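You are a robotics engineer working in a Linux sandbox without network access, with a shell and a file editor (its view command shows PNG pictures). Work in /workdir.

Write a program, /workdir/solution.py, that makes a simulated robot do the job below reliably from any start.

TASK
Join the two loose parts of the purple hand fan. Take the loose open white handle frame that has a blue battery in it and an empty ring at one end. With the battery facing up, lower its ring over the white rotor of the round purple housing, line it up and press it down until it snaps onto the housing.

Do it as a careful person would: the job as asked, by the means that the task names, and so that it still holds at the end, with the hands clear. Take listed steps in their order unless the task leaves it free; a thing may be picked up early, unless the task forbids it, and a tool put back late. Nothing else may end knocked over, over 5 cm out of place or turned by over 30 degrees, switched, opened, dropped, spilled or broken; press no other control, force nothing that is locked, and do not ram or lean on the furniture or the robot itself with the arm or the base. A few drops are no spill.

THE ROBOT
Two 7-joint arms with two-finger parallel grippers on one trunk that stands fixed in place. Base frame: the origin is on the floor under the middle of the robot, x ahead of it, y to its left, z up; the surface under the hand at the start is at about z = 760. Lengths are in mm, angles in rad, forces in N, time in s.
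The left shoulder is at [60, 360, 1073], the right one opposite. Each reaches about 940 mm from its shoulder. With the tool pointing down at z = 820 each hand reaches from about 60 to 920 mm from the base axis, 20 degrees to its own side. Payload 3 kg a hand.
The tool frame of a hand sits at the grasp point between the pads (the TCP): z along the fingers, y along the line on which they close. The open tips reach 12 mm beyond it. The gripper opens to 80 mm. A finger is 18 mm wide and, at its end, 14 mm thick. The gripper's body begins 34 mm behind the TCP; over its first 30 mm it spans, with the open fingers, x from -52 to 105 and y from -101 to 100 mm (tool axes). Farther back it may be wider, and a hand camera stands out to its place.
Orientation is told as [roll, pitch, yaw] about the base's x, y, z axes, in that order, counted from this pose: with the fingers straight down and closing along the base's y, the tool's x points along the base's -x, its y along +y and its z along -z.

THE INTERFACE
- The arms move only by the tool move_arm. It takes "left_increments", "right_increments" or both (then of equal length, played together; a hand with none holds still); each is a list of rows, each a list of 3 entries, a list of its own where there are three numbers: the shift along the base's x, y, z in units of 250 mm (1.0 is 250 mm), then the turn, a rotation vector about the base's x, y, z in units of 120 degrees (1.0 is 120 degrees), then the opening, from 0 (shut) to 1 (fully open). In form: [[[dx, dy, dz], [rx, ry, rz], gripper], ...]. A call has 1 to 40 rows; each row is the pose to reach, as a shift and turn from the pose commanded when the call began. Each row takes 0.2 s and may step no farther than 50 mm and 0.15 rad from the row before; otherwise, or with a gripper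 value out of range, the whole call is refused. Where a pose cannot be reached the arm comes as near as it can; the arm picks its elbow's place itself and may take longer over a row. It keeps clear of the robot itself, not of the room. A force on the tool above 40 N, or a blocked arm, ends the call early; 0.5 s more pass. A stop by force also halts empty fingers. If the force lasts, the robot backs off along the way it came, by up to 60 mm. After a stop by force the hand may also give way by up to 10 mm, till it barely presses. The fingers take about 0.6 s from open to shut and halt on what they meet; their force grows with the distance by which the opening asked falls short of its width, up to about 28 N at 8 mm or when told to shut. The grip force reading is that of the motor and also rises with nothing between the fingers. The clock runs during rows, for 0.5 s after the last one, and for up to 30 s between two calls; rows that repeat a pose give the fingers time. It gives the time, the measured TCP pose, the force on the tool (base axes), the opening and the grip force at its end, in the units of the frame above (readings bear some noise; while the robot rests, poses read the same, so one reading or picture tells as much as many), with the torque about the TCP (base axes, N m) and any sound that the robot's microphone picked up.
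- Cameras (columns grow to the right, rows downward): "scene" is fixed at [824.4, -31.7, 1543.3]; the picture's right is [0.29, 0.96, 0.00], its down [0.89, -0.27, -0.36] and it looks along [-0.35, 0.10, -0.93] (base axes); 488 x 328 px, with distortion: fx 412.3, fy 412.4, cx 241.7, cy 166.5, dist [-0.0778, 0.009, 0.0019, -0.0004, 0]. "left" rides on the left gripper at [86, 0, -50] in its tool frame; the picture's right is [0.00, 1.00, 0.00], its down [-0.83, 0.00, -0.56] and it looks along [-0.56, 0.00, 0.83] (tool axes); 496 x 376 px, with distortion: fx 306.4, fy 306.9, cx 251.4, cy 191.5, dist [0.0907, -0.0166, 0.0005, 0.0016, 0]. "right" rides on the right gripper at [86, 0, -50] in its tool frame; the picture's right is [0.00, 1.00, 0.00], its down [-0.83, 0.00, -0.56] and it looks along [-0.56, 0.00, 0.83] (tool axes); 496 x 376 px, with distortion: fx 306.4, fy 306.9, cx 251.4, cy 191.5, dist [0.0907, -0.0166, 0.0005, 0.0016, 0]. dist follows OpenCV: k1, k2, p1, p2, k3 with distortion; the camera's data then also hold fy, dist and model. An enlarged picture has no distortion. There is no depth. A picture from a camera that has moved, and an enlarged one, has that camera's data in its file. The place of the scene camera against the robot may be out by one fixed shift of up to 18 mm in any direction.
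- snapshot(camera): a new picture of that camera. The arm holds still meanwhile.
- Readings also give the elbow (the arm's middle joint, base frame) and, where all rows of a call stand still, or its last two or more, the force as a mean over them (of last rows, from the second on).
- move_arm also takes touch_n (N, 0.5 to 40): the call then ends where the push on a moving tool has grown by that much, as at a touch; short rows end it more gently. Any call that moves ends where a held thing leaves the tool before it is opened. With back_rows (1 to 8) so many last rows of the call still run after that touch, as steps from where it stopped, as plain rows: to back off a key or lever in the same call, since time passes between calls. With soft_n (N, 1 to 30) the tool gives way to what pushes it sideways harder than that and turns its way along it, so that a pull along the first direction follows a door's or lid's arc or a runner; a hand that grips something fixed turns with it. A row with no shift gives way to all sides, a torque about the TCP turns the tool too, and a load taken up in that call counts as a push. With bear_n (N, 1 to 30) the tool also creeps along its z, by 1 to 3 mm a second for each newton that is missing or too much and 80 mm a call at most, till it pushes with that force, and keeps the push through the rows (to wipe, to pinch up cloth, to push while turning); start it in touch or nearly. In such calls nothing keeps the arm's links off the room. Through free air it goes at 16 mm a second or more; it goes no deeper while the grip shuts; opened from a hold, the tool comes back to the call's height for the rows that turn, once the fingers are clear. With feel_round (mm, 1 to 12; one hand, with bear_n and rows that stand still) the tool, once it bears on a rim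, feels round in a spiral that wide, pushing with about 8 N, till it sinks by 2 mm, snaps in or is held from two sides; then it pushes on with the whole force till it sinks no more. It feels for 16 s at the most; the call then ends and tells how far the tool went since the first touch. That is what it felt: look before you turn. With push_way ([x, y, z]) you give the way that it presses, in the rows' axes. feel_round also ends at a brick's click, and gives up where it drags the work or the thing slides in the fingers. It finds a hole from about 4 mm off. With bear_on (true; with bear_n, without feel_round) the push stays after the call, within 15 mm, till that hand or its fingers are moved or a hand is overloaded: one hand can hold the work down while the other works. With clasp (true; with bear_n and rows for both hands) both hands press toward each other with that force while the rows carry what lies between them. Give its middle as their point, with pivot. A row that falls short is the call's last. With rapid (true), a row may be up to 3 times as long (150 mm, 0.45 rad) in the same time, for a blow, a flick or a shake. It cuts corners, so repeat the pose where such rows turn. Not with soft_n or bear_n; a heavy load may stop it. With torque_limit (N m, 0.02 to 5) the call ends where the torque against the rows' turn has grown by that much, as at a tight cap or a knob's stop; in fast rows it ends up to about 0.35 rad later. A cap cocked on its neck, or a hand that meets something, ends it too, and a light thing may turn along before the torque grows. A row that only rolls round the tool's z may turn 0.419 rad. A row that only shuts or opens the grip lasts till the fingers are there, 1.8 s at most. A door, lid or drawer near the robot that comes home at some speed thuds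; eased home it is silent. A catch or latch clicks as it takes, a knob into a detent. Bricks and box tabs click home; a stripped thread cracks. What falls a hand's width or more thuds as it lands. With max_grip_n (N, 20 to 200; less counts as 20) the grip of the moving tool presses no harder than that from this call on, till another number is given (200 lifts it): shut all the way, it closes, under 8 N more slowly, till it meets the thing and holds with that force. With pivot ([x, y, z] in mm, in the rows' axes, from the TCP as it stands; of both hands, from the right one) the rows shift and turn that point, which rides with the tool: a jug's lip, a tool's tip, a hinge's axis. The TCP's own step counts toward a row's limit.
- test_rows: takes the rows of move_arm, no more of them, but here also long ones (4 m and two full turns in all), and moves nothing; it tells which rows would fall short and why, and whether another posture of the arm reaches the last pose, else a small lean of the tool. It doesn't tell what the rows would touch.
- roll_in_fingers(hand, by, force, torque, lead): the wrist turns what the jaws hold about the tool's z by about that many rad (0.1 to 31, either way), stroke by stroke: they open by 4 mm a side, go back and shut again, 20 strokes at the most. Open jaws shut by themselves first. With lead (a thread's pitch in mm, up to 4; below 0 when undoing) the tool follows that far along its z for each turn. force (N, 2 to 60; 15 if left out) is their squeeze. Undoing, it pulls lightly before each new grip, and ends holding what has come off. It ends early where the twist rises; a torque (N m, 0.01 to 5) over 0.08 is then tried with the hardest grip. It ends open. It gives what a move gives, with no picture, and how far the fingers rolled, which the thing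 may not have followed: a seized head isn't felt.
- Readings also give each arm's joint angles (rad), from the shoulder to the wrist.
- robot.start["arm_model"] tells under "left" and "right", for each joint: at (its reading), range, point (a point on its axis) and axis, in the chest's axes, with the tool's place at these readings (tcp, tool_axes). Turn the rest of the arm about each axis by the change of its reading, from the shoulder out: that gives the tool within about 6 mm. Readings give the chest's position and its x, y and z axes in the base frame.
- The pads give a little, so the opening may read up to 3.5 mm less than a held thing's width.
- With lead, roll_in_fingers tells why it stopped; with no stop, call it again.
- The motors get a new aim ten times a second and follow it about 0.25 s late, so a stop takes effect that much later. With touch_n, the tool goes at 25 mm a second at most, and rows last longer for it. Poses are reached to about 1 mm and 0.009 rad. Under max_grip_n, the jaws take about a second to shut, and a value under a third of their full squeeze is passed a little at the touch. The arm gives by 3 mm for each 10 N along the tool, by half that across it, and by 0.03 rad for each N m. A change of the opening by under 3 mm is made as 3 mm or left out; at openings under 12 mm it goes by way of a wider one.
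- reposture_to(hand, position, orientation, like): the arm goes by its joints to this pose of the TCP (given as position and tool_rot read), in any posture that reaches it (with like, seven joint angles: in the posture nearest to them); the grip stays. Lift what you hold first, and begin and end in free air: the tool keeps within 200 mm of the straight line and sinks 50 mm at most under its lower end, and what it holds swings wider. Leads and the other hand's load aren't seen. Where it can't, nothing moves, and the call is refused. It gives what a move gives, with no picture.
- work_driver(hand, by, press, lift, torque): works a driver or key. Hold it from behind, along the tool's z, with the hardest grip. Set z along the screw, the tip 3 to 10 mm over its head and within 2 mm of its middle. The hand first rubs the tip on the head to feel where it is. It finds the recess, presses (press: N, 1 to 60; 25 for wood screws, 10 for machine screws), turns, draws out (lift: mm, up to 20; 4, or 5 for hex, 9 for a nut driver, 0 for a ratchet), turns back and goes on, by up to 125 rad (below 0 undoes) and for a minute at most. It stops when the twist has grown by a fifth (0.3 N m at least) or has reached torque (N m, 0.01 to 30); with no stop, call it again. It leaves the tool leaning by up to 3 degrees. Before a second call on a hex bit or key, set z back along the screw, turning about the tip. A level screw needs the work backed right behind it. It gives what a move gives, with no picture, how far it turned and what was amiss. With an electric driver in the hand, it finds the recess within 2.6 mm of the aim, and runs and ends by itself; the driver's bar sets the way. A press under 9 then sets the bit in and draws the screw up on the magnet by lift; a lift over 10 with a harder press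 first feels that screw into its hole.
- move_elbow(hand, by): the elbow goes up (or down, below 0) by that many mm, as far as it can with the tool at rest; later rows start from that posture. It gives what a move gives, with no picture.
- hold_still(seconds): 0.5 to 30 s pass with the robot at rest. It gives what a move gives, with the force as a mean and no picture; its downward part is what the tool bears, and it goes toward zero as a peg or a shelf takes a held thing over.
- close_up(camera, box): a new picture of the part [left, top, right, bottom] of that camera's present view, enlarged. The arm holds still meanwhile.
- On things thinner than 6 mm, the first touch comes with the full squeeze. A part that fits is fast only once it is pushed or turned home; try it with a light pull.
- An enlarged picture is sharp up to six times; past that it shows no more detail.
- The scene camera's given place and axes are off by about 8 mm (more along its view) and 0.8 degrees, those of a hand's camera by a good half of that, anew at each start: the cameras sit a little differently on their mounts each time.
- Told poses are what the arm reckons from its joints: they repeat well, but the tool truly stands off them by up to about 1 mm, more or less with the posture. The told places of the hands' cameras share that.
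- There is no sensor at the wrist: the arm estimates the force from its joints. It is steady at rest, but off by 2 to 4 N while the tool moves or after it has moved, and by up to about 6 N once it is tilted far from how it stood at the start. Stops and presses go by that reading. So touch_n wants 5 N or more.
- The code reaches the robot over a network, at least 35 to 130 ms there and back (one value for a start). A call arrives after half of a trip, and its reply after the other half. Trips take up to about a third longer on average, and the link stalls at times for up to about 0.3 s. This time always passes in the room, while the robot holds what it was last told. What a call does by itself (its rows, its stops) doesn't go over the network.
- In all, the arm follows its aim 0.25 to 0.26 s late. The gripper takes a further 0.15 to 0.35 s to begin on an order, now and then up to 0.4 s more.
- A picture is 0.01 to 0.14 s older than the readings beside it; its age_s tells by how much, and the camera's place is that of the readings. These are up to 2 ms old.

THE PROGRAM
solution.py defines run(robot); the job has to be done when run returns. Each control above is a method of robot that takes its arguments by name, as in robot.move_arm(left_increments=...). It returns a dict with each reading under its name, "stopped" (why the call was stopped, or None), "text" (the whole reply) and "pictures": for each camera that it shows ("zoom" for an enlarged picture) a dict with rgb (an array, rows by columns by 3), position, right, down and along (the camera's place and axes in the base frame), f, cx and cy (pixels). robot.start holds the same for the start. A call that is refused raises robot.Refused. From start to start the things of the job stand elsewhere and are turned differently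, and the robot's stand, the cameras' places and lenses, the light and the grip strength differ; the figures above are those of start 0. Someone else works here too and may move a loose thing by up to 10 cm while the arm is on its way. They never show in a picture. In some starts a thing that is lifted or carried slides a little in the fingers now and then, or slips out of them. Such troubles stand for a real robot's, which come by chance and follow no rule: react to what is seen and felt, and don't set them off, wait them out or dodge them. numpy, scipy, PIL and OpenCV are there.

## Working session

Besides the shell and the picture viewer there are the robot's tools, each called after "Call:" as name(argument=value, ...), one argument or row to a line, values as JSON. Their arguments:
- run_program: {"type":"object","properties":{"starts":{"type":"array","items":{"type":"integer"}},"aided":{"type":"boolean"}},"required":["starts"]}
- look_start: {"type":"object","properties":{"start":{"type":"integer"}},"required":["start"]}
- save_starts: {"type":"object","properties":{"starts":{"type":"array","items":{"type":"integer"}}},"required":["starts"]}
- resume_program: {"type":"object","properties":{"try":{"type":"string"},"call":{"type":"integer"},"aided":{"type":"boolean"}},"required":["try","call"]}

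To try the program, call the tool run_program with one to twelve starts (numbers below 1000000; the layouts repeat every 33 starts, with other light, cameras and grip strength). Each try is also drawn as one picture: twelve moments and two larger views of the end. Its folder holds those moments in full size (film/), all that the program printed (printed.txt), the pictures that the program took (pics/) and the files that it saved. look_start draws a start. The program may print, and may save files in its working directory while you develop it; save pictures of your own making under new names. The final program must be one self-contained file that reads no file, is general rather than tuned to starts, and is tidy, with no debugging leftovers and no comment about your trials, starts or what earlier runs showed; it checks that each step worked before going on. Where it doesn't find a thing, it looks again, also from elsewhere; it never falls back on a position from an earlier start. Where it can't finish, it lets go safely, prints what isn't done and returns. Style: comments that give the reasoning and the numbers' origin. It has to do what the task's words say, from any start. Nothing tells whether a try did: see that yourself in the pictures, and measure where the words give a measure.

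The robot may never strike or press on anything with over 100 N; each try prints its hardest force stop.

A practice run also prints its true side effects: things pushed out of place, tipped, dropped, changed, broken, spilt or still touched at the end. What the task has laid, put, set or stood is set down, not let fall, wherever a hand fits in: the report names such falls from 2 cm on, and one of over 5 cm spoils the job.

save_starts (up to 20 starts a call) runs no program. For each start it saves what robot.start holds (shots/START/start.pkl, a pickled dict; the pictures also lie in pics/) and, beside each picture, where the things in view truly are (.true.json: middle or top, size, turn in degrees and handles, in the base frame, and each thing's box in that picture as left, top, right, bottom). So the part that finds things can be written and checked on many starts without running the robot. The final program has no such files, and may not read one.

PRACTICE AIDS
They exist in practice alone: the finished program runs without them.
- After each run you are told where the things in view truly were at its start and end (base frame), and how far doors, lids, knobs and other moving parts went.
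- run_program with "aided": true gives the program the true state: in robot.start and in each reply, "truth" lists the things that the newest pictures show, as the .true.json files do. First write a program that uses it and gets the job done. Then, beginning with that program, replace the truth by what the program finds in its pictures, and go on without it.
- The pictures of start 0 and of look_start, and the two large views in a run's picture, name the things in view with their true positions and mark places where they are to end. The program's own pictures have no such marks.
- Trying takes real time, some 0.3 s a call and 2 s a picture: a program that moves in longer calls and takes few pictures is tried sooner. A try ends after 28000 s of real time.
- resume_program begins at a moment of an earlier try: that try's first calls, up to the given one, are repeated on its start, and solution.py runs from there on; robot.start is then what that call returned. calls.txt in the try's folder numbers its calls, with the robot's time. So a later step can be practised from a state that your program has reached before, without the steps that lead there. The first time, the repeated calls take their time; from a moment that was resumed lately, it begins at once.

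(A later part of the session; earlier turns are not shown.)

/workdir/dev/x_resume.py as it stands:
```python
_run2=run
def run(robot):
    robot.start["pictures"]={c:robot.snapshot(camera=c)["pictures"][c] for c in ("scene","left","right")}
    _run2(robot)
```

Call:
resume_program(
  try="053_start155",
  call=47,
  aided=true,
)

```text
start 155: the program ran to its end; ended at 580 s after 357 calls; force stops 0; side effects: frame tipped; picture: runs/064_start155/film.png
truly, at the start (base frame, mm): motor housing middle [705.0, -83.0, 773.0], turned 151.0 degrees; square hanging loop middle [593.0, -262.0, 761.0], turned 159.0 degrees; fan rotor middle [705.0, -83.0, 793.0], turned to 0.0 degrees (shut 0.0, open 360.0); motor lead middle [718.0, -44.0, 775.0]; cooling plate middle [751.0, -81.0, 762.0], turned 85.0 degrees; motor plug middle [711.0, -22.0, 763.0], turned 139.0 degrees; screw tray middle [634.0, -443.0, 773.0], turned -129.0 degrees; screw tray middle [709.0, -396.0, 773.0], turned -131.0 degrees; round hanging loop middle [800.0, -147.0, 769.0], turned -115.0 degrees; fan button middle [755.0, -44.0, 768.0], slid to -0.0 (shut 0.0, open 1.0); battery cell middle [733.0, 3.0, 772.0], turned -135.0 degrees; handle frame middle [757.0, -22.0, 771.0], turned -135.0 degrees; long carton flap middle [664.0, 336.0, 648.0], turned to 215.6 degrees (shut 0.0, open 180.0); handle frame middle [879.0, -185.0, 781.0], turned -115.0 degrees; outer carton flap middle [672.0, 333.0, 622.0], turned to 213.6 degrees (shut 0.0, open 180.0); rear shell middle [879.0, -185.0, 793.0], turned -115.0 degrees
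truly, at the end (base frame, mm): motor housing middle [705.0, -83.0, 773.0], turned 151.0 degrees; driver bit middle [504.0, -595.0, 778.0], turned to 0.0 degrees (shut 0.0, open 360.0); small screw middle [521.0, -524.0, 761.0], turned -149.0 degrees; small screw middle [521.0, -517.0, 761.0], turned 141.0 degrees; small screw middle [526.0, -507.0, 761.0], turned -124.0 degrees; small screw middle [519.0, -503.0, 761.0], turned 91.0 degrees; screw tray middle [634.0, -443.0, 773.0], turned -129.0 degrees; electric screwdriver middle [405.0, -546.0, 778.0], turned -116.0 degrees; screw tray middle [709.0, -396.0, 773.0], turned -131.0 degrees; air speed tester middle [457.0, -821.0, 778.0], turned -135.0 degrees; rear shell middle [698.0, 587.0, 663.0], turned 135.0 degrees; rear shell middle [676.0, 635.0, 663.0], turned -45.0 degrees; square hanging loop middle [593.0, -262.0, 761.0], turned 159.0 degrees; rear shell middle [772.0, 516.0, 663.0], turned 135.0 degrees; rear shell middle [748.0, 563.0, 663.0], turned -45.0 degrees; rear shell middle [822.0, 493.0, 663.0], turned -44.0 degrees
truly, parts that move: fan rotor turns from 0 (shut) to 360 (open) degrees: 0 at the start, -65.4 to 0 on the way, -0 at the end; fan button slides from 0 (shut) to 1 (open) mm: -0 at the start, -0 to -0 on the way, -0 at the end; long carton flap turns from 0 (shut) to 180 (open) degrees: 215.6 at the start, 215.6 to 215.6 on the way, 215.6 at the end; outer carton flap turns from 0 (shut) to 180 (open) degrees: 213.6 at the start, 213.6 to 213.6 on the way, 213.6 at the end; fan rotor turns from 0 (shut) to 360 (open) degrees: 0 at the start, -65.4 to 0 on the way, -65.4 at the end; fan rotor turns from 0 (shut) to 360 (open) degrees: -0 at the start, -0 to -0 on the way, -0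 at the end; driver lever turns from 0 (shut) to 7 (open) degrees: -0 at the start, -0 to -0 on the way, -0 at the end; driver bit turns from 0 (shut) to 360 (open) degrees: 0 at the start, 0 to 0 on the way, 0 at the end
Trouble: the right arm was stopped: stopped in row 6 (right hand): the held thing left the tool; the commanded pose is now the measured one.
Trouble: the right arm was stopped: stopped in row 12 (right hand): the held thing left the tool; the commanded pose is now the measured one.
Trouble: the frame was not found lying with its battery up.
Trouble: the frame was not found lying with its battery up.
Trouble: the frame was not found lying with its battery up.
Trouble: the frame was not found lying with its battery up.
Not done: the frame is not snapped onto the housing.
```

```bash
cd /workdir && grep -E "PLAN|REST|pick_frame|COOLER|seat_ring|press_ring" runs/064_start155/log.txt | cut -c1-170
```

```text
  PLAN (12.0, 'right', 0, np.False_, None) room 0
  REST (array([ 770.04, -334.73,  759.99,    0.  ,    0.  ,   58.  ]), 'right', 0, 98)
pick_frame t 98.6 cpu 13
   COOLER ('motor plug', (711.0, -22.0, 763.0), 139.0, 0)
   COOLER ('cooling plate', (751.0, -81.0, 762.0), 85.0, 0)
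  PLAN (12.0, 'right', 0, np.False_, None) room 0
  REST (array([ 724.8 , -213.84,  759.99,    0.  ,    0.  ,  135.  ]), 'right', 0, 84)
pick_frame t 144.7 cpu 27
  PLAN (0.0, 'right', 0, np.True_, None) room 0
pick_frame t 175.2 cpu 29
   COOLER ('cooling plate', (750.0, -81.0, 762.0), 85.0, 0)
```

```bash
cd /workdir && cp dev/final_candidate_3.py solution.py; awk '/pick_frame t 175/{f=1} f' runs/064_start155/log.txt | cut -c1-230 | head -48
```

```text
pick_frame t 175.2 cpu 29
     move r 6 [ 685.2  -174.24  852.1 ] [135.  12.] err [0.3  0.04 0.1 ] F [-0.3, 1.8, 0.7] gap 79.6 q3 0.367 q7 -1.599    motor[705.0, -83.0, 773.0]/151.0/0 handl[689.0, -178.0, 771.0]/-135.0/0
   fit_frame guess [ 724.8  -213.84  759.99    0.      0.    135.  ] -> (array([ 724.01, -215.18,  759.75,    0.  ,   -0.04,  133.72]), 0.88, 266)
   learn [ 724.03 -215.19  759.99    0.      0.    133.73] L [0. 0. 0. 0. 0. 0.] R [-1.52 -1.23 -1.99  0.03 -0.03 -0.  ] table 759.99
     move r 3 [ 685.33 -174.73  845.49] [133.73   0.  ] err [-0.63  0.43  0.21] F [-0.5, 3.4, -1.7] gap 45.6 q3 0.482 q7 -1.78    motor[705.0, -83.0, 773.0]/151.0/0 handl[689.0, -178.0, 771.0]/-135.0/0
     move r 2 [ 685.33 -174.73  800.49] [133.73   0.  ] err [-0.13 -0.37 -0.19] F [-1.9, 4.7, -0.8] gap 45.6 q3 0.44 q7 -1.758    motor[705.0, -83.0, 773.0]/151.0/0 handl[689.0, -178.0, 771.0]/-135.0/0
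     move r 6 [ 685.33 -174.73  775.49] [133.73   0.  ] err [-0.33 -0.27 -0.39] F [-0.4, 5.9, 1.1] gap 45.6 q3 0.417 q7 -1.745    motor[705.0, -83.0, 773.0]/151.0/0 handl[689.0, -178.0, 771.0]/-135.0/0
     move r 5 [ 685.33 -174.73  775.49] [133.73   0.  ] err [-0.23 -0.37 -0.39] F [-0.4, 6.1, 1.0] gap 33.0 q3 0.417 q7 -1.745    motor[705.0, -83.0, 773.0]/151.0/0 handl[688.0, -179.0, 771.0]/-136.0/0
carry t 184.1 cpu 30
   COOLER ('cooling plate', (750.0, -81.0, 762.0), 85.0, 0)
     move r 16 [732.38 -32.92 830.49] [59.98 -0.  ] err [-12.98 -37.18   7.41] F [-0.6, 2.5, -1.7] gap 0.0 q3 0.295 q7 -0.817 stopped in row 12 (right hand): the held thing left the tool; the commanded pose is now the measured one
clear_hands t 187.4 cpu 30
     move r 4 [719.4  -70.1  869.99] [79.41  0.17] err [ 0.1   0.   -0.09] F [-0.4, 4.4, 0.3] gap 0.0 q3 0.307 q7 -0.824    motor[705.0, -83.0, 773.0]/151.0/0 handl[792.0, -61.0, 773.0]/17.0/160
recover_frame t 188.8 cpu 30
survey t 188.8 cpu 30
     move r 9 [ 703.69   -3.23 1070.37] [120.    34.14] err [ 0.21  0.33 -0.07] F [-2.3, 2.6, 1.2] gap 79.9 q3 0.23 q7 -1.278    motor[705.0, -83.0, 773.0]/151.0/0 handl[792.0, -61.0, 773.0]/17.0/160
     move r 3 [ 687.15  -60.91 1070.37] [120.    34.14] err [ 0.45 -0.09 -0.17] F [-1.6, 3.4, 2.5] gap 79.9 q3 0.232 q7 -1.258    motor[705.0, -83.0, 773.0]/151.0/0 handl[792.0, -61.0, 773.0]/17.0/160
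     move r 3 [ 646.01   13.3  1070.37] [120.    34.14] err [ 0.49  0.3  -0.17] F [-0.7, 2.6, -0.9] gap 79.9 q3 0.264 q7 -1.173    motor[705.0, -83.0, 773.0]/151.0/0 handl[792.0, -61.0, 773.0]/17.0/160
   battery None
   battery None
   battery None
     move r 20 [ 583.75 -492.06 1034.03] [-6.  0.] err [ 0.05 -0.04  0.37] F [0.6, 3.5, 0.9] gap 79.9 q3 -0.082 q7 -0.138    motor[705.0, -83.0, 773.0]/151.0/0
     move r 3 [ 576.83 -548.21 1029.99] [-20.   0.] err [0.57 0.11 0.21] F [0.3, 3.7, 0.5] gap 79.9 q3 -0.134 q7 -0.009    motor[705.0, -83.0, 773.0]/151.0/0
     move l 16 [736.47   1.08 984.12] [75.   34.14] err [-0.27 -0.18 -0.12] F [1.0, 1.6, -0.1] gap 79.9 q3 0.072 q7 1.422    motor[705.0, -83.0, 773.0]/151.0/0 handl[792.0, -61.0, 773.0]/17.0/160
   battery None
look_round t 204.5 cpu 31
survey t 204.5 cpu 31
     move l 16 [ 576.83  548.01 1029.99] [20.  0.] err [0.37 0.19 0.71] F [1.6, 0.4, -0.3] gap 79.9 q3 -0.244 q7 -0.01    motor[705.0, -83.0, 773.0]/151.0/0
     move r 13 [ 726.14 -119.32 1070.37] [-60.    34.14] err [ 0.56  0.22 -0.07] F [1.7, 3.3, -1.4] gap 79.9 q3 0.126 q7 1.197    motor[705.0, -83.0, 773.0]/151.0/0 handl[792.0, -61.0, 773.0]/17.0/160
     move r 3 [ 700.67 -173.64 1070.37] [-60.    34.14] err [0.63 0.14 0.23] F [0.3, 5.0, -1.0] gap 79.9 q3 0.105 q7 1.094    motor[705.0, -83.0, 773.0]/151.0/0 handl[792.0, -61.0, 773.0]/17.0/160
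     move r 3 [ 671.82  -93.84 1070.37] [-60.    34.14] err [0.28 0.34 0.33] F [-0.1, 4.3, -0.1] gap 79.9 q3 0.147 q7 1.183    motor[705.0, -83.0, 773.0]/151.0/0 handl[792.0, -61.0, 773.0]/17.0/160
inspect_housing t 215.4 cpu 31
     move r 8 [ 726.14 -119.32  861.35] [-60.    34.14] err [0.16 0.52 0.35] F [1.4, 4.9, -0.8] gap 79.9 q3 0.126 q7 1.016    motor[705.0, -83.0, 773.0]/151.0/0 handl[792.0, -61.0, 773.0]/17.0/160
   fit_housing guess [704.59 -81.98 759.99   0.     0.     0.  ] -> (array([704.76, -82.24, 760.07,   0.  ,   0.01,  60.21]), 0.99, 196)
     move r 17 [712.82 -79.77 872.39] [15. 10.] err [ 0.18 -0.13  0.61] F [0.1, 2.8, 0.5] gap 79.9 q3 0.126 q7 0.176    motor[705.0, -83.0, 773.0]/151.0/0 handl[792.0, -61.0, 773.0]/17.0/160
   fit_housing guess [704.76 -82.24 760.07   0.     0.01  60.21] -> (array([704.63, -82.05, 759.99,  -0.01,  -0.  ,  60.21]), 0.92, 179)
   learn [704.66 -82.17 759.85   0.     0.    60.21] L [0. 0. 0. 0. 0. 0.] R [-1.59 -1.28 -1.85  0.03 -0.03 -0.  ] table 759.85
survey t 222.8 cpu 32
survey t 222.8 cpu 33
     move r 16 [ 576.83 -548.21 1029.85] [-20.   0.] err [0.57 0.41 0.25] F [-1.1, 3.2, 1.8] gap 79.9 q3 -0.194 q7 -0.012    motor[705.0, -83.0, 773.0]/151.0/0
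survey t 228.5 cpu 33
     move r 16 [ 780.   -193.11 1070.23] [-90.    34.14] err [ 1.   -0.09  0.47] F [-1.4, 3.5, -0.7] gap 79.9 q3 0.082 q7 1.484    motor[705.0, -83.0, 773.0]/151.0/0 handl[792.0, -61.0, 773.0]/17.0/160
     move r 3 [ 748.26 -244.03 1070.23] [-90.    34.14] err [ 1.14  0.73 -0.03] F [-0.8, 4.9, -0.8] gap 79.9 q3 0.066 q7 1.382    motor[705.0, -83.0, 773.0]/151.0/0 handl[792.0, -61.0, 773.0]/17.0/160
     move r 3 [ 729.09 -161.37 1070.23] [-90.    34.14] err [ 0.61 -0.33  0.47] F [-0.6, 6.7, -1.0] gap 79.9 q3 0.105 q7 1.471    motor[705.0, -83.0, 773.0]/151.0/0 handl[792.0, -61.0, 773.0]/17.0/160
survey t 236.7 cpu 34
     move r 6 [ 571.56 -187.34 1070.23] [-60.    34.14] err [0.44 0.14 0.07] F [0.0, 5.4, -1.6] gap 79.9 q3 0.134 q7 0.993    motor[705.0, -83.0, 773.0]/151.0/0 handl[792.0, -61.0, 773.0]/17.0/160
     move r 3 [ 544.94 -241.11 1070.23] [-60.    34.14] err [ 0.46 -0.29  0.17] F [0.6, 5.7, -1.3] gap 79.9 q3 0.087 q7 0.904    motor[705.0, -83.0, 773.0]/151.0/0 handl[792.0, -61.0, 773.0]/17.0/160
     move r 3 [ 517.79 -160.72 1070.23] [-60.    34.14] err [-0.19  0.42  0.57] F [0.7, 4.8, -0.6] gap 79.9 q3 0.168 q7 1.012    motor[705.0, -83.0, 773.0]/151.0/0 handl[792.0, -61.0, 773.0]/17.0/160
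```

View /workdir/runs/064_start155/film.png

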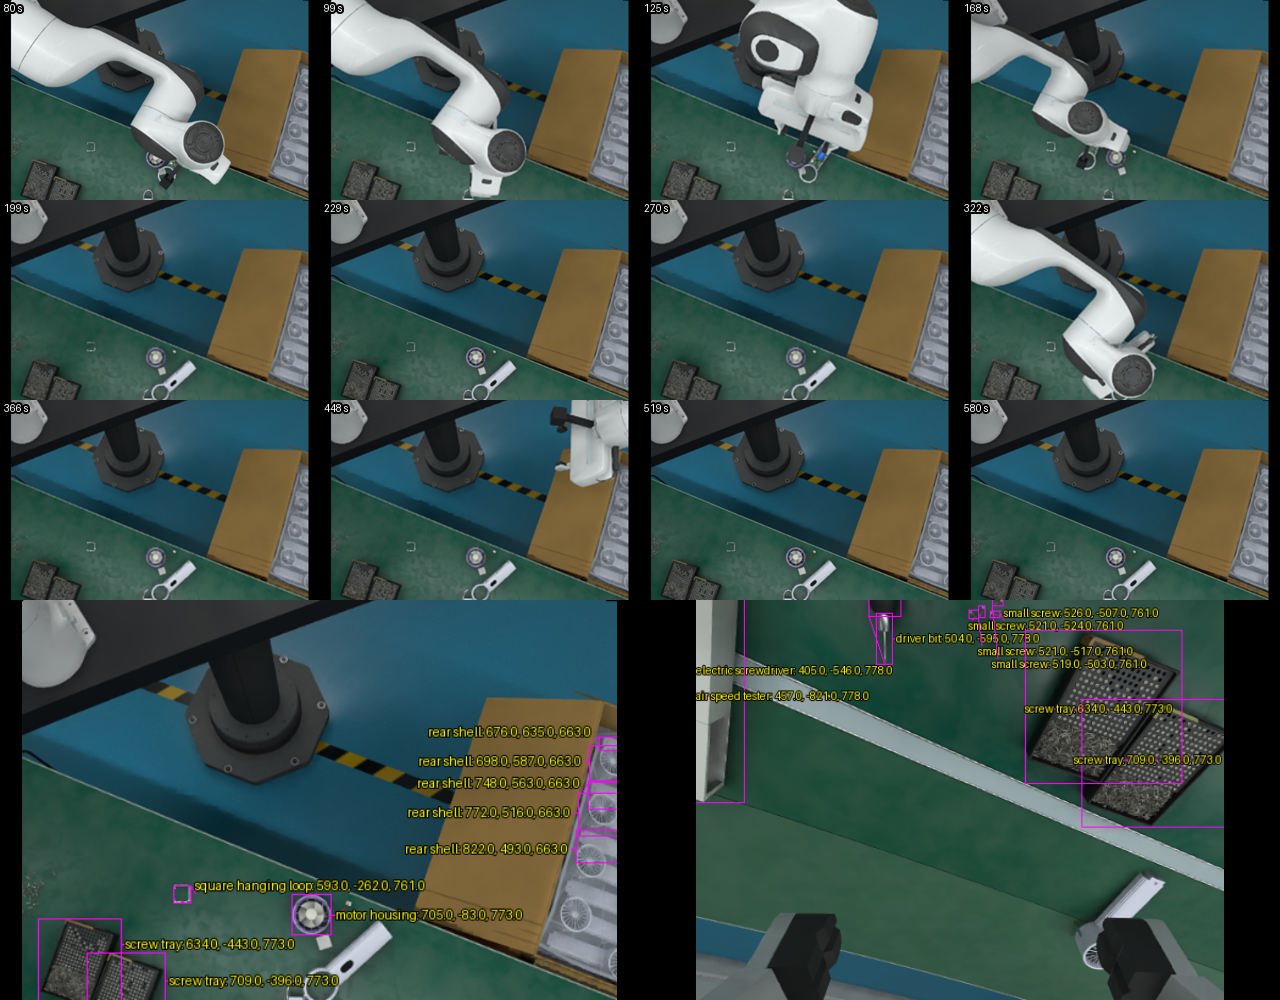

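```bash
cd /workdir && md5sum solution.py dev/final_candidate_3.py && wc -l solution.py && ls dev dev/src
```

```text
4eef54db42bc3a866d7cd55616014707  solution.py
4eef54db42bc3a866d7cd55616014707  dev/final_candidate_3.py
1721 solution.py
dev:
base.py
build.sh
crops.py
ed.py
end_039.png
end_050.png
end_052.png
exp.json
final_candidate_1.py
final_candidate_2.py
final_candidate_3.py
flat145.py
flat155.py
lg.sh
lg2.sh
lib.py
m.png
m2.png
mapcache
maps.py
maps_p.py
mont.py
montage_end.py
off005.npy
ov.py
patch1.py
scene0.png
scene1.png
scene2.png
scene3.png
src
src_ctx10a
src_ctx11a
src_ctx4
src_ctx6
src_ctx7a
src_ctx8a
src_ctx9a
summ.py
t1.py
t_bar.py
t_bat.py
t_cache.py
t_cached.py
t_coarse.py
t_crash.py
t_crop.py
t_dbg.py
t_dbg2.py
t_feat.py
t_fits.py
t_guess.py
t_held.py
t_held2.py
t_held3.py
t_hfit.py
t_l2.py
t_l2b.py
t_l2c.py
t_map.py
t_mapdiff.py
t_maps3.py
t_moved.py
t_plans.py
t_plans_all.py
t_rail.py
t_refit.py
t_rest.py
t_ring.py
t_rot.py
t_routes.py
t_sc.py
t_side.py
t_slips.py
t_slips2.py
t_why.py
t_why2.py
t_yaw.py
tri.py
x_debug.py
x_exp.py
x_grip.py
x_kin.py
x_nothing.py
x_nudge.py
x_nudge2.py
x_probe.py
x_resume.py
x_seat.py
x_side.py

dev/src:
p1_view.py
p2_coarse.py
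p3_fit.py
p4_arm.py
p5_map.py
p6_plan.py
p7_job.py
```

```bash
cd /workdir && cat dev/build.sh && dev/build.sh >/dev/null 2>&1; diff dev/final_candidate_3.py solution.py; cp dev/final_candidate_3.py solution.py; md5sum solution.py
```

```text
#!/bin/bash
# usage: build.sh [extra files]  -> solution.py
cd /workdir; python - "$@" <<'P'
import glob,sys
parts=sorted(glob.glob('dev/src/p[0-9]_*.py'))+sys.argv[1:]
open('solution.py','w').write('\n\n'.join(open(f).read().rstrip('\n')+'\n' for f in parts))
P
python -m py_compile solution.py && wc -l solution.py
24c24
< LEAD_MIDDLE = (45, -10, 0)        # and the motor's plug on a longer one here
---
> LEAD_MIDDLE, LEAD_R = (45, 10, 0), 22.0   # the motor's lead and its plug lie within this circle
963c963
<     """The motor's plug is dragged like the middle of its lead, and must stay within 50 mm of its place."""
---
>     """The motor's plug goes three quarters as far as the middle of its lead, and must stay within 50 mm."""
965c965
<     return 6 + 5 * abs(angle) + 85 * (abs(angle) > MOST_SWING) + abs(slide) / 10 + 3 * max(drag - 34, 0)
---
>     return 6 + 5 * abs(angle) + 85 * (abs(angle) > MOST_SWING) + abs(slide) / 10 + 3 * max(drag - 38, 0)
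984a985,988
>     def on_lead(self, points):
>         """Whether any of some points is within 4 mm of where the motor's lead may lie."""
>         return np.linalg.norm((points - place(self.housing, LEAD_MIDDLE))[..., :2], axis=-1).min(-1) < LEAD_R + 4
> 
1000c1004,1007
<         return self.hand_cost(hold.arm, holding(frame, hold), NARROW, self.in_things_or_housing)
---
>         # A finger that pinches the lead against the handle drags the housing and rolls the plug over.
>         fingers = place(frame, block([hold.at - 9, hold.at + 9], [-37, -27, -17, 17, 27, 37], [0]))
>         return (self.hand_cost(hold.arm, holding(frame, hold), NARROW, self.in_things_or_housing)
>                 + 2 * DETOUR * self.on_lead(fingers))
1122c1129
<             free &= np.linalg.norm(points - self.housing.p, axis=2).min(1) > keep_off
---
>             free &= (np.linalg.norm(points - self.housing.p, axis=2).min(1) > keep_off) & ~self.on_lead(points)
4eef54db42bc3a866d7cd55616014707  solution.py
```

```bash
cd /workdir && cat dev/src/p6_plan.py
```

```text
# ---------------------------------------------------------------------------------- planning

NARROW, WIDE = 46.0, 74.0         # openings: round the handle or the rotor; round the housing
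GRIP_AT = 56.0                    # behind the frame's button, and the whole ring stays in view
GRIPS_AT = (GRIP_AT, 70, 84, 98, 112, 124)       # these will do just to lay it somewhere else
SEAT_Z = 14.0                     # height of the frame's floor with its ring in the housing
HOVER_Z = ROTOR_Z + 10
DETOUR = 12                       # cost of laying the frame down on the way
LEANS = RAD([0, 7, 14, 20, -7, -13, -17, -21])   # any more and the hand meets the battery or rotor
# The housing should stay within the task's 30 degrees and 50 mm, and joining moves it by up to
# 4 degrees and 3 mm more. A wide swing is only for when the handle has no room otherwise.
MOST_SWING, WIDE_SWING = RAD(26), RAD(50)
SWINGS = np.r_[np.linspace(-MOST_SWING, MOST_SWING, 7), -WIDE_SWING, WIDE_SWING]
SLIDES = (0, -13, -22, -30, -38, 10, 20)
FOOTPRINT = np.concatenate([circle(RING_OUT, RING_FOOT)[::3], block(np.linspace(25, TAIL, 12), [-17, 0, 17], [0])])

Hold = namedtuple("Hold", "arm lean at")                   # how a hand holds the frame
Shift = namedtuple("Shift", "arm grip path")               # the housing's way to a better place
Press = namedtuple("Press", "arm lean angle")              # the hand on the ring; angle to the handle
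Plan = namedtuple("Plan", "cost shift hold direct press")


def cheapest(options):
    """The possible ones of some (cost, ...), the cheapest first."""
    return sorted((option for option in options if np.isfinite(option[0])), key=lambda option: option[0])


def best_of(options):
    return next(iter(cheapest(options)), (np.inf, None))


def lean_cost(pitch):
    """Upright is best. Leaning back, the camera comes close to the ring and sees it less well."""
    return 9 * pitch if pitch > 0 else 100 * pitch ** 2 + 120 * max(-pitch - RAD(17), 0)


def hand_points(opening):
    """The undersides of fingers, body and camera, in the tool's axes."""
    def fingers(ys, z):
        ys = opening / 2 + np.array(ys)
        return block([-9, -3, 3, 9], np.r_[ys, -ys], [z])
    camera = block(np.linspace(70, 105, 5), np.linspace(-22, 22, 6), [-34])     # its face slants up from there
    return np.concatenate([fingers([2, 8, 14], FINGER_TIP), fingers([20], -10), fingers([28], -25),
                           block(np.linspace(-40, 40, 11), np.linspace(-101, 101, 26), [-34]),
                           camera + np.outer(105 - camera[:, 0], [0, 0, -np.tan(CAMERA_SLANT)])])


def holding(frame, hold):
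    """The stance that holds the frame's side walls, the fingertips 3.5 mm over its floor."""
    height = 3.5 + FINGER_TIP * np.cos(hold.lean) + 9 * abs(np.sin(hold.lean))
    return Stance(place(frame, [hold.at, 0, height]), heading(frame), hold.lean + pitch_of(frame))


def pressing(housing, press):
    """The stance that has two fingertips on the ring, left and right of the rotor."""
    tips = Stance(housing.p + (SEAT_Z + RING_Z) * UP, heading(housing) + press.angle, press.lean)
    # A leaning finger touches with its corner, which belongs over the ring's middle.
    return tips._replace(p=place(tips.pose, [7 * (press.lean > 0), 0, -FINGER_TIP]))


def lifted(pose, mm):
    return Pose(pose.p + mm * UP, pose.R)


def close_to(a, b, within):
    """Whether two standing poses differ by less than so many mm and so many degrees."""
    off = chain(inverse(a), b)
    return np.linalg.norm(off.p) < within and abs(heading(off)) < RAD(within)


def standing(pose, table):
    """The pose set upright on the table."""
    return Pose(np.r_[pose.p[:2], table], turn("z", heading(pose)))


def shifted(housing, angle, slide):
    """The housing swung round its cooling plate and slid toward it.

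    The plate trails on its leads. It hardly turns or moves while the housing swings by up to 50
    degrees about a point 28 mm toward it, and goes up to 38 mm away from it or 20 mm nearer.
    """
    return nudge(housing, np.r_[slide * way(PLATE_WAY), 0, 0, angle], 28 * way(PLATE_WAY))


def shift_cost(home, angle, slide):
    """The motor's plug goes three quarters as far as the middle of its lead, and must stay within 50 mm."""
    drag = np.linalg.norm(place(shifted(home, angle, slide), LEAD_MIDDLE) - place(home, LEAD_MIDDLE))
    return 6 + 5 * abs(angle) + 85 * (abs(angle) > MOST_SWING) + abs(slide) / 10 + 3 * max(drag - 38, 0)


class Planner:
    # Once let go, the handle slopes from the housing down to the table.
    HANDLE = block(np.linspace(36, TAIL, 20), np.linspace(-WALL_OUT, WALL_OUT, 7), [0])
    HANDLE[:, 2] = SEAT_Z * (TAIL - HANDLE[:, 0]) / (TAIL - RIM_OUT)

    def __init__(self, arms, table_map, housing, frame):
        self.arms, self.map, self.housing, self.frame = arms, table_map, housing, frame
        self.on_things = table_map.obstacles(0)
        self.in_things = table_map.obstacles(4)
        self.near_things = table_map.obstacles(14)
        self.in_things_or_housing = table_map.obstacles(4, housing=housing)
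        self.in_things_or_frame = table_map.obstacles(4, frame=frame)

    def hand_cost(self, arm, stance, opening, depth_in):
        blocked = depth_in(place(stance.pose, hand_points(opening))) > -2
        return np.inf if blocked else arm.strain(stance)

    def on_lead(self, points):
        """Whether any of some points is within 4 mm of where the motor's lead may lie."""
        return np.linalg.norm((points - place(self.housing, LEAD_MIDDLE))[..., :2], axis=-1).min(-1) < LEAD_R + 4

    def room_cost(self, housing):
        """How badly the handle would lie on a housing that stands like this."""
        # The tail has to come down on the table, and the housing has to stand on it.
        inside = self.map.inside[self.map.cells(place(housing, [[TAIL - 4, 0, 0], [95, 0, 0], [0, 0, 0]]))]
        level = place(lifted(housing, SEAT_Z), self.HANDLE * [1, 1, 0])
        if inside[1] < 8 or inside[2] < 24 or self.on_things(level) > 0:
            return np.inf
        # Over something low is a last resort: a plain white thing shows only by its low outline.
        sloping = place(housing, self.HANDLE)
        return (40 * (self.in_things(level) > 0) + 100 * (self.in_things(sloping) > 5)
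                + 12 * (self.near_things(sloping) > 5) + 12 * (inside[0] < 8))

    def pick_cost(self, frame, hold):
        if np.linalg.norm((place(frame, [hold.at, 0, 0]) - hold.arm.shoulder)[:2]) > 805 + 230 * abs(hold.lean):
            return np.inf                         # plainly too far, which saves working out the posture
        # A finger that pinches the lead against the handle drags the housing and rolls the plug over.
        fingers = place(frame, block([hold.at - 9, hold.at + 9], [-37, -27, -17, 17, 27, 37], [0]))
        return (self.hand_cost(hold.arm, holding(frame, hold), NARROW, self.in_things_or_housing)
                + 2 * DETOUR * self.on_lead(fingers))

    def press(self, housing):
        """The best (cost, Press)."""
        presses = [Press(arm, lean, angle) for arm in self.arms for lean in RAD([0, 8, 16])
                   for angle in RAD([0, 25, -25, 180, 155, -155])]
        return best_of((self.hand_cost(press.arm, pressing(housing, press), NARROW, self.in_things)
                        + lean_cost(press.lean) + 0.5 * abs(np.sin(press.angle)) + 0.3 * (abs(press.angle) > 1), press)
                       for press in presses)

    def shift(self, goal):
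        """The best (cost, Shift) that takes the housing by its wall, clear of the notch."""
        change = chain(inverse(self.housing), goal)
        pivot = 28 * way(PLATE_WAY)
        step = np.r_[place(change, pivot) - pivot, 0, 0, heading(change)]
        path = [nudge(self.housing, step * k, pivot) for k in np.linspace(0, 1, 7)]
        if any(self.in_things_or_frame(place(pose, circle(RIM_OUT, 3))) > 5 for pose in path[1:]):
            return np.inf, None
        options = []
        for arm in self.arms:
            for angle in RAD([0, 25, -25, 180, 155, -155]):
                for pitch in RAD([0, 10, -10, 18]):
                    stances = [Stance(pose.p + RIM_Z * UP, heading(self.housing) + step[5] * k + angle, pitch)
                               for pose, k in zip(path, np.linspace(0, 1, 7))]
                    # The wrist cannot pass its stop with the housing in the fingers.
                    if np.ptp([arm.unwound(s).yaw - s.yaw for s in stances]) < 1:
                        cost = max(self.hand_cost(arm, s, WIDE, self.in_things_or_frame) for s in stances[::3])
                        options.append((cost + lean_cost(pitch), Shift(arm, stances[0], stances)))
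        return best_of(options)

    def seating_holds(self, housing):
        """(cost, Hold) for the ways to hold the frame over a housing that stands like this."""
        options = []
        for hold in [Hold(arm, lean, GRIP_AT) for arm in self.arms for lean in LEANS]:
            seat, hover = (holding(lifted(housing, z), hold) for z in (SEAT_Z, HOVER_Z))
            cost = max(self.hand_cost(hold.arm, seat, NARROW, self.in_things), hold.arm.strain(hover))
            options.append((cost + lean_cost(hold.lean), hold))
        return cheapest(options)

    def picking_holds(self):
        """(cost, Hold) for the ways to pick the frame up where it lies."""
        holds = [Hold(arm, lean, at) for arm in self.arms for lean in LEANS[:4] for at in GRIPS_AT]
        return cheapest((self.pick_cost(self.frame, hold) + lean_cost(hold.lean) + abs(hold.at - BALANCE_AT) / 15, hold)
                        for hold in holds)

    def rescue_hold(self):
        """For a frame that may lie anyhow: at its balance point, the camera leaning clear of the ring."""
        holds = [Hold(arm, lean, at) for arm in self.arms for lean in LEANS for at in GRIPS_AT]
        return best_of((self.pick_cost(self.frame, hold) + 30 * abs(hold.lean - RAD(14))
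                        + abs(hold.at - BALANCE_AT) / 10, hold) for hold in holds)[1]

    def best_hold(self, housing):
        """(cost, Hold, whether the frame can be taken straight from where it lies)."""
        options = []
        for cost, hold in self.seating_holds(housing):
            fetch = self.pick_cost(self.frame, hold)
            options.append((cost + min(fetch, DETOUR), hold, fetch < DETOUR))
        return min(options, key=lambda option: option[0], default=(np.inf, None, False))

    def plan(self, home):
        """The cheapest way to join the parts; the housing stays within safe moves from home."""
        moved = not close_to(self.housing, home, 5)       # then only real need moves it again
        places = [(0, self.housing)]
        for angle in SWINGS:
            for slide in SLIDES:
                goal = shifted(home, angle, slide)
                stays = close_to(goal, self.housing, 2.5)     # no shift is more exact than that
                places.append((1 if stays else 24 * moved + shift_cost(home, angle, slide), goal))
        best = Plan(np.inf, None, None, False, None)
        for cost, goal in cheapest((cost + self.room_cost(goal), goal) for cost, goal in places):
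            if cost >= best.cost:
                break
            hold_cost, hold, direct = self.best_hold(goal)
            if cost + hold_cost < best.cost:
                press_cost, press = self.press(goal)
                grip_cost, shift = (0, None) if close_to(goal, self.housing, 2.5) else self.shift(goal)
                cost += hold_cost + press_cost + grip_cost
                if cost < best.cost:
                    best = Plan(cost, shift, hold, direct, press)
        return best if best.hold else None

    def fall_cost(self, frame):
        """How badly the frame would land if it slipped out of the fingers here."""
        frame = standing(frame, self.map.table)
        u, v, _ = place(inverse(frame), self.housing.p)
        # On the housing it stays upright only if its ring comes straight at the rotor.
        on_housing = -45 < u < TAIL + 20 and abs(v) < 48 and (abs(v) > 10 or u > 15)
        on_things = self.in_things(place(frame, FOOTPRINT * [1, 1, 0])) > 12
        off_table = self.map.inside[self.map.cells(place(frame, [[0, 0, 0], [BALANCE_AT, 0, 0]]))].min() < 15
        return 1 * on_housing + 1 * on_things + 3 * off_table

    def route(self, arm, goal, in_hand):
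        """Level stances, 16 mm apart, on the safest way to carry the frame to the goal."""
        start = arm.aim._replace(p=np.r_[arm.aim.p[:2], goal.p[2]])
        corners = [goal._replace(p=goal.p + turn("z", goal.yaw) @ offset)
                   for offset in block(*[[65, -65, 0, 130, -130]] * 2, [0])]
        behind = goal._replace(p=goal.p + 65 * way(goal.yaw))
        detours = [[]] + [[c] for c in corners] + [[c, behind] for c in corners]
        options = []
        for via in detours:
            route = [start] + path_through([start, *via, goal], 16)
            cost = sum(0.15 + self.fall_cost(chain(s.pose, in_hand)) for s in route)
            options.append((cost + sum(map(arm.strain, via)), route))
        return best_of(options)[1]

    def bare_spots(self, frame, keep_off):
        """(cost, pose) of places near the frame where it could lie, keep_off from the housing."""
        footprint = np.concatenate([block(np.linspace(-34, TAIL + 6, 24), np.linspace(-32, 32, 9), [0]),
                                    block([GRIP_AT - 12, GRIP_AT + 12], [-44, 44], [0])])
        # The frame balances well ahead of its last 25 mm, so these may hang over the table's edge.
        support = block([-RING_OUT, TAIL - 25, TAIL + 10], [-WALL_OUT, WALL_OUT], [0])
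        empty = self.map.bare | (self.map.inside < 6)
        middle_now = place(frame, [65, 0, 0])
        middles = level_grid(middle_now, 400, 15, self.map.table).reshape(-1, 3)
        options = []
        for angle in RAD(np.arange(-165, 181, 15)):
            R = turn("z", heading(frame) + angle)
            origins = middles - R @ [65, 0, 0]
            inside = self.map.inside[self.map.cells(origins[:, None] + support @ R.T)]
            origins, inside = (a[inside[:, :4].min(1) > 4] for a in (origins, inside))
            points = origins[:, None] + footprint @ R.T
            free = (empty[self.map.cells(points)].mean(1) > 0.99) & (self.near_things(points) < 0)
            free &= (np.linalg.norm(points - self.housing.p, axis=2).min(1) > keep_off) & ~self.on_lead(points)
            ways = np.linspace(middle_now, origins + R @ [65, 0, 0], 10)[..., :2]
            over_housing = np.linalg.norm(ways[3:] - self.housing.p[:2], axis=2).min(0) < 60
            costs = (np.linalg.norm(ways[-1] - ways[0], axis=1) / 60 + abs(angle) + 3 * over_housing
                     + 3 * (1 - ramp(inside.min(1), 0, 15)))
            options += [(cost, Pose(origin, R)) for cost, origin in zip(costs[free], origins[free])]
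        return cheapest(options)

    def resting_place(self, frame, keep_off, *choices):
        """The best bare spot that one hold out of each choice can reach, and the first of these holds."""
        best = (np.inf, None, None)
        least = sum(choice[0][0] for choice in choices) if all(choices) else np.inf
        for cost, pose in self.bare_spots(frame, keep_off):
            if cost + least >= best[0]:
                break
            picks = []
            for choice in choices:
                picks += cheapest((extra + self.pick_cost(pose, hold), hold) for extra, hold in choice)[:1]
            if len(picks) == len(choices) and cost + sum(extra for extra, _ in picks) < best[0]:
                best = (cost + sum(extra for extra, _ in picks), pose, picks[0][1])
        return best[1:]
```

```bash
cd /workdir && sed -n 1,75p dev/src/p1_view.py; cat dev/t_cached.py; ls runs 2>/dev/null | tail -5; ls
```

```text
"""Join a hand fan's handle frame to its motor housing.

The program looks, plans and acts in a loop, so that it starts afresh from what it sees
whenever a part has been moved or has slipped. Lengths are mm, angles rad, forces N.
"""
from collections import namedtuple
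from contextlib import suppress

import cv2
import numpy as np
from scipy import ndimage
from scipy.spatial.transform import Rotation

RAD = np.radians
UP = np.array([0., 0., 1.])
TABLE_Z = 760.0                   # as told; the pictures refine it

# Housing, measured from enlarged pictures. Its x axis points out through the notch in its
# wall, in which the frame's handle comes to lie.
RIM_IN, RIM_OUT, RIM_Z = 27.2, 29.5, 26.0
NOTCH_HALF, SILL_Z = RAD(40), 13.0    # half the notch's width, and the wall's height in it
ROTOR_R, ROTOR_Z = 20.5, 45.0
PLATE_WAY = RAD(-59)              # a cooling plate hangs on short leads on this side
LEAD_MIDDLE, LEAD_R = (45, 10, 0), 22.0   # the motor's lead and its plug lie within this circle

# Frame, measured likewise. Its origin is under the ring's middle, x runs along the handle.
RING_IN, RING_STEP, RING_OUT = 23.2, 26.0, 27.1
RING_FOOT, LEDGE_Z, RING_Z = 8.3, 14.0, 16.6
WALL_IN, WALL_OUT, WALL_Z = 15.2, 16.7, 13.0
TAIL, BALANCE_AT = 130.5, 78.0
BATTERY_FROM, BATTERY_MIDDLE, BATTERY_TO, BATTERY_Z = 53.5, 86.0, 118.5, 21.0

Pose = namedtuple("Pose", "p R")  # a place and its axes (the columns of R)


class Trouble(Exception):
    """A step did not go as planned: look again and plan anew."""


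class OutOfSight(Trouble):
    """No hand can bring its camera over a place."""


class DeadEnd(Trouble):
    """What was seen leaves no way to finish the job."""


def turn(axis, angle):
    return Rotation.from_rotvec(np.eye(3)["xyz".index(axis)] * angle).as_matrix()


def way(angle):
    return np.array([np.cos(angle), np.sin(angle), 0.])


def unit(vector):
    return vector / (np.linalg.norm(vector) + 1e-9)


def wrap(angle):
    return (angle + np.pi) % (2 * np.pi) - np.pi


def heading(pose):
    return np.arctan2(pose.R[1, 0], pose.R[0, 0])


def pitch_of(pose):
    return np.arcsin(-pose.R[2, 0])


def place(pose, points):
    return pose.p + np.asarray(points, float) @ pose.R.T


exec(open('dev/lib.py').read())
import time
from multiprocessing import Pool
if os.environ.get('PATCH'): exec(open(os.environ['PATCH']).read())
def cached(p):
    D,table,h,f=pickle.load(open(p,'rb')); M=TableMap.__new__(TableMap); M.__dict__.update(D)
    M.grid=level_grid((650,0),(550,900),M.CELL,table); return M,table,Pose(*h),Pose(*f)
def lay(p): return int(p.split('start')[1][:-4])%33
def one(p):
    M,table,h,f=cached(p); home=h
    r=FakeRobot(lay(p)); arms=[Arm(r,'left'),Arm(r,'right')]
    t=time.process_time(); s='L%d %s'%(lay(p),p.split('start')[1][:-4]); any_shift=False
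    for _ in range(4):
        P=Planner(arms,M,h,f); pl=P.plan(home)
        if pl is None: s+=' NOPLAN'; any_shift=True; break
        if pl.shift:
            any_shift=True
            a,b=pl.shift.path[0],pl.shift.path[-1]; h=Pose(np.r_[b.p[:2],table],turn('z',b.yaw-a.yaw)@h.R)
            uv=place(inverse(home),h.p)
            s+=f' shift({pl.shift.arm.side[0]}{np.degrees(a.pitch):.0f},{uv[0]:.0f}/{uv[1]:.0f}={np.linalg.norm(b.p-a.p):.0f}mm,{np.degrees(b.yaw-a.yaw):.0f}deg,c{pl.cost:.0f})'
        elif not pl.direct:
            spot,hold=P.resting_place(f,RIM_OUT+15,P.picking_holds()[:6],P.seating_holds(h)[:6] or [(0,pl.hold)])
            if spot is None: s+=' NOREST'; any_shift=True; break
            s+=' relay'; f=spot
        else: s+=f' join({pl.hold.arm.side[0]}{np.degrees(pl.hold.lean):.0f},c{pl.cost:.0f},room{P.room_cost(h)})'; break
    return s+f' {time.process_time()-t:.0f}s' if any_shift or os.environ.get('ALL') else None
if __name__=='__main__':
    ps=sorted(glob.glob('dev/mapcache/*.pkl'),key=lay)
    if sys.argv[1:]: ps=[p for p in ps if str(lay(p)) in sys.argv[1:]]
    with Pool(2) as p:
        for l in p.imap(one,ps):
            if l: print(l,flush=True)
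063_start122
063_start155
063_start23
063_start99
064_start155
__pycache__
dev
pics
runs
shots
solution.py
start0
```

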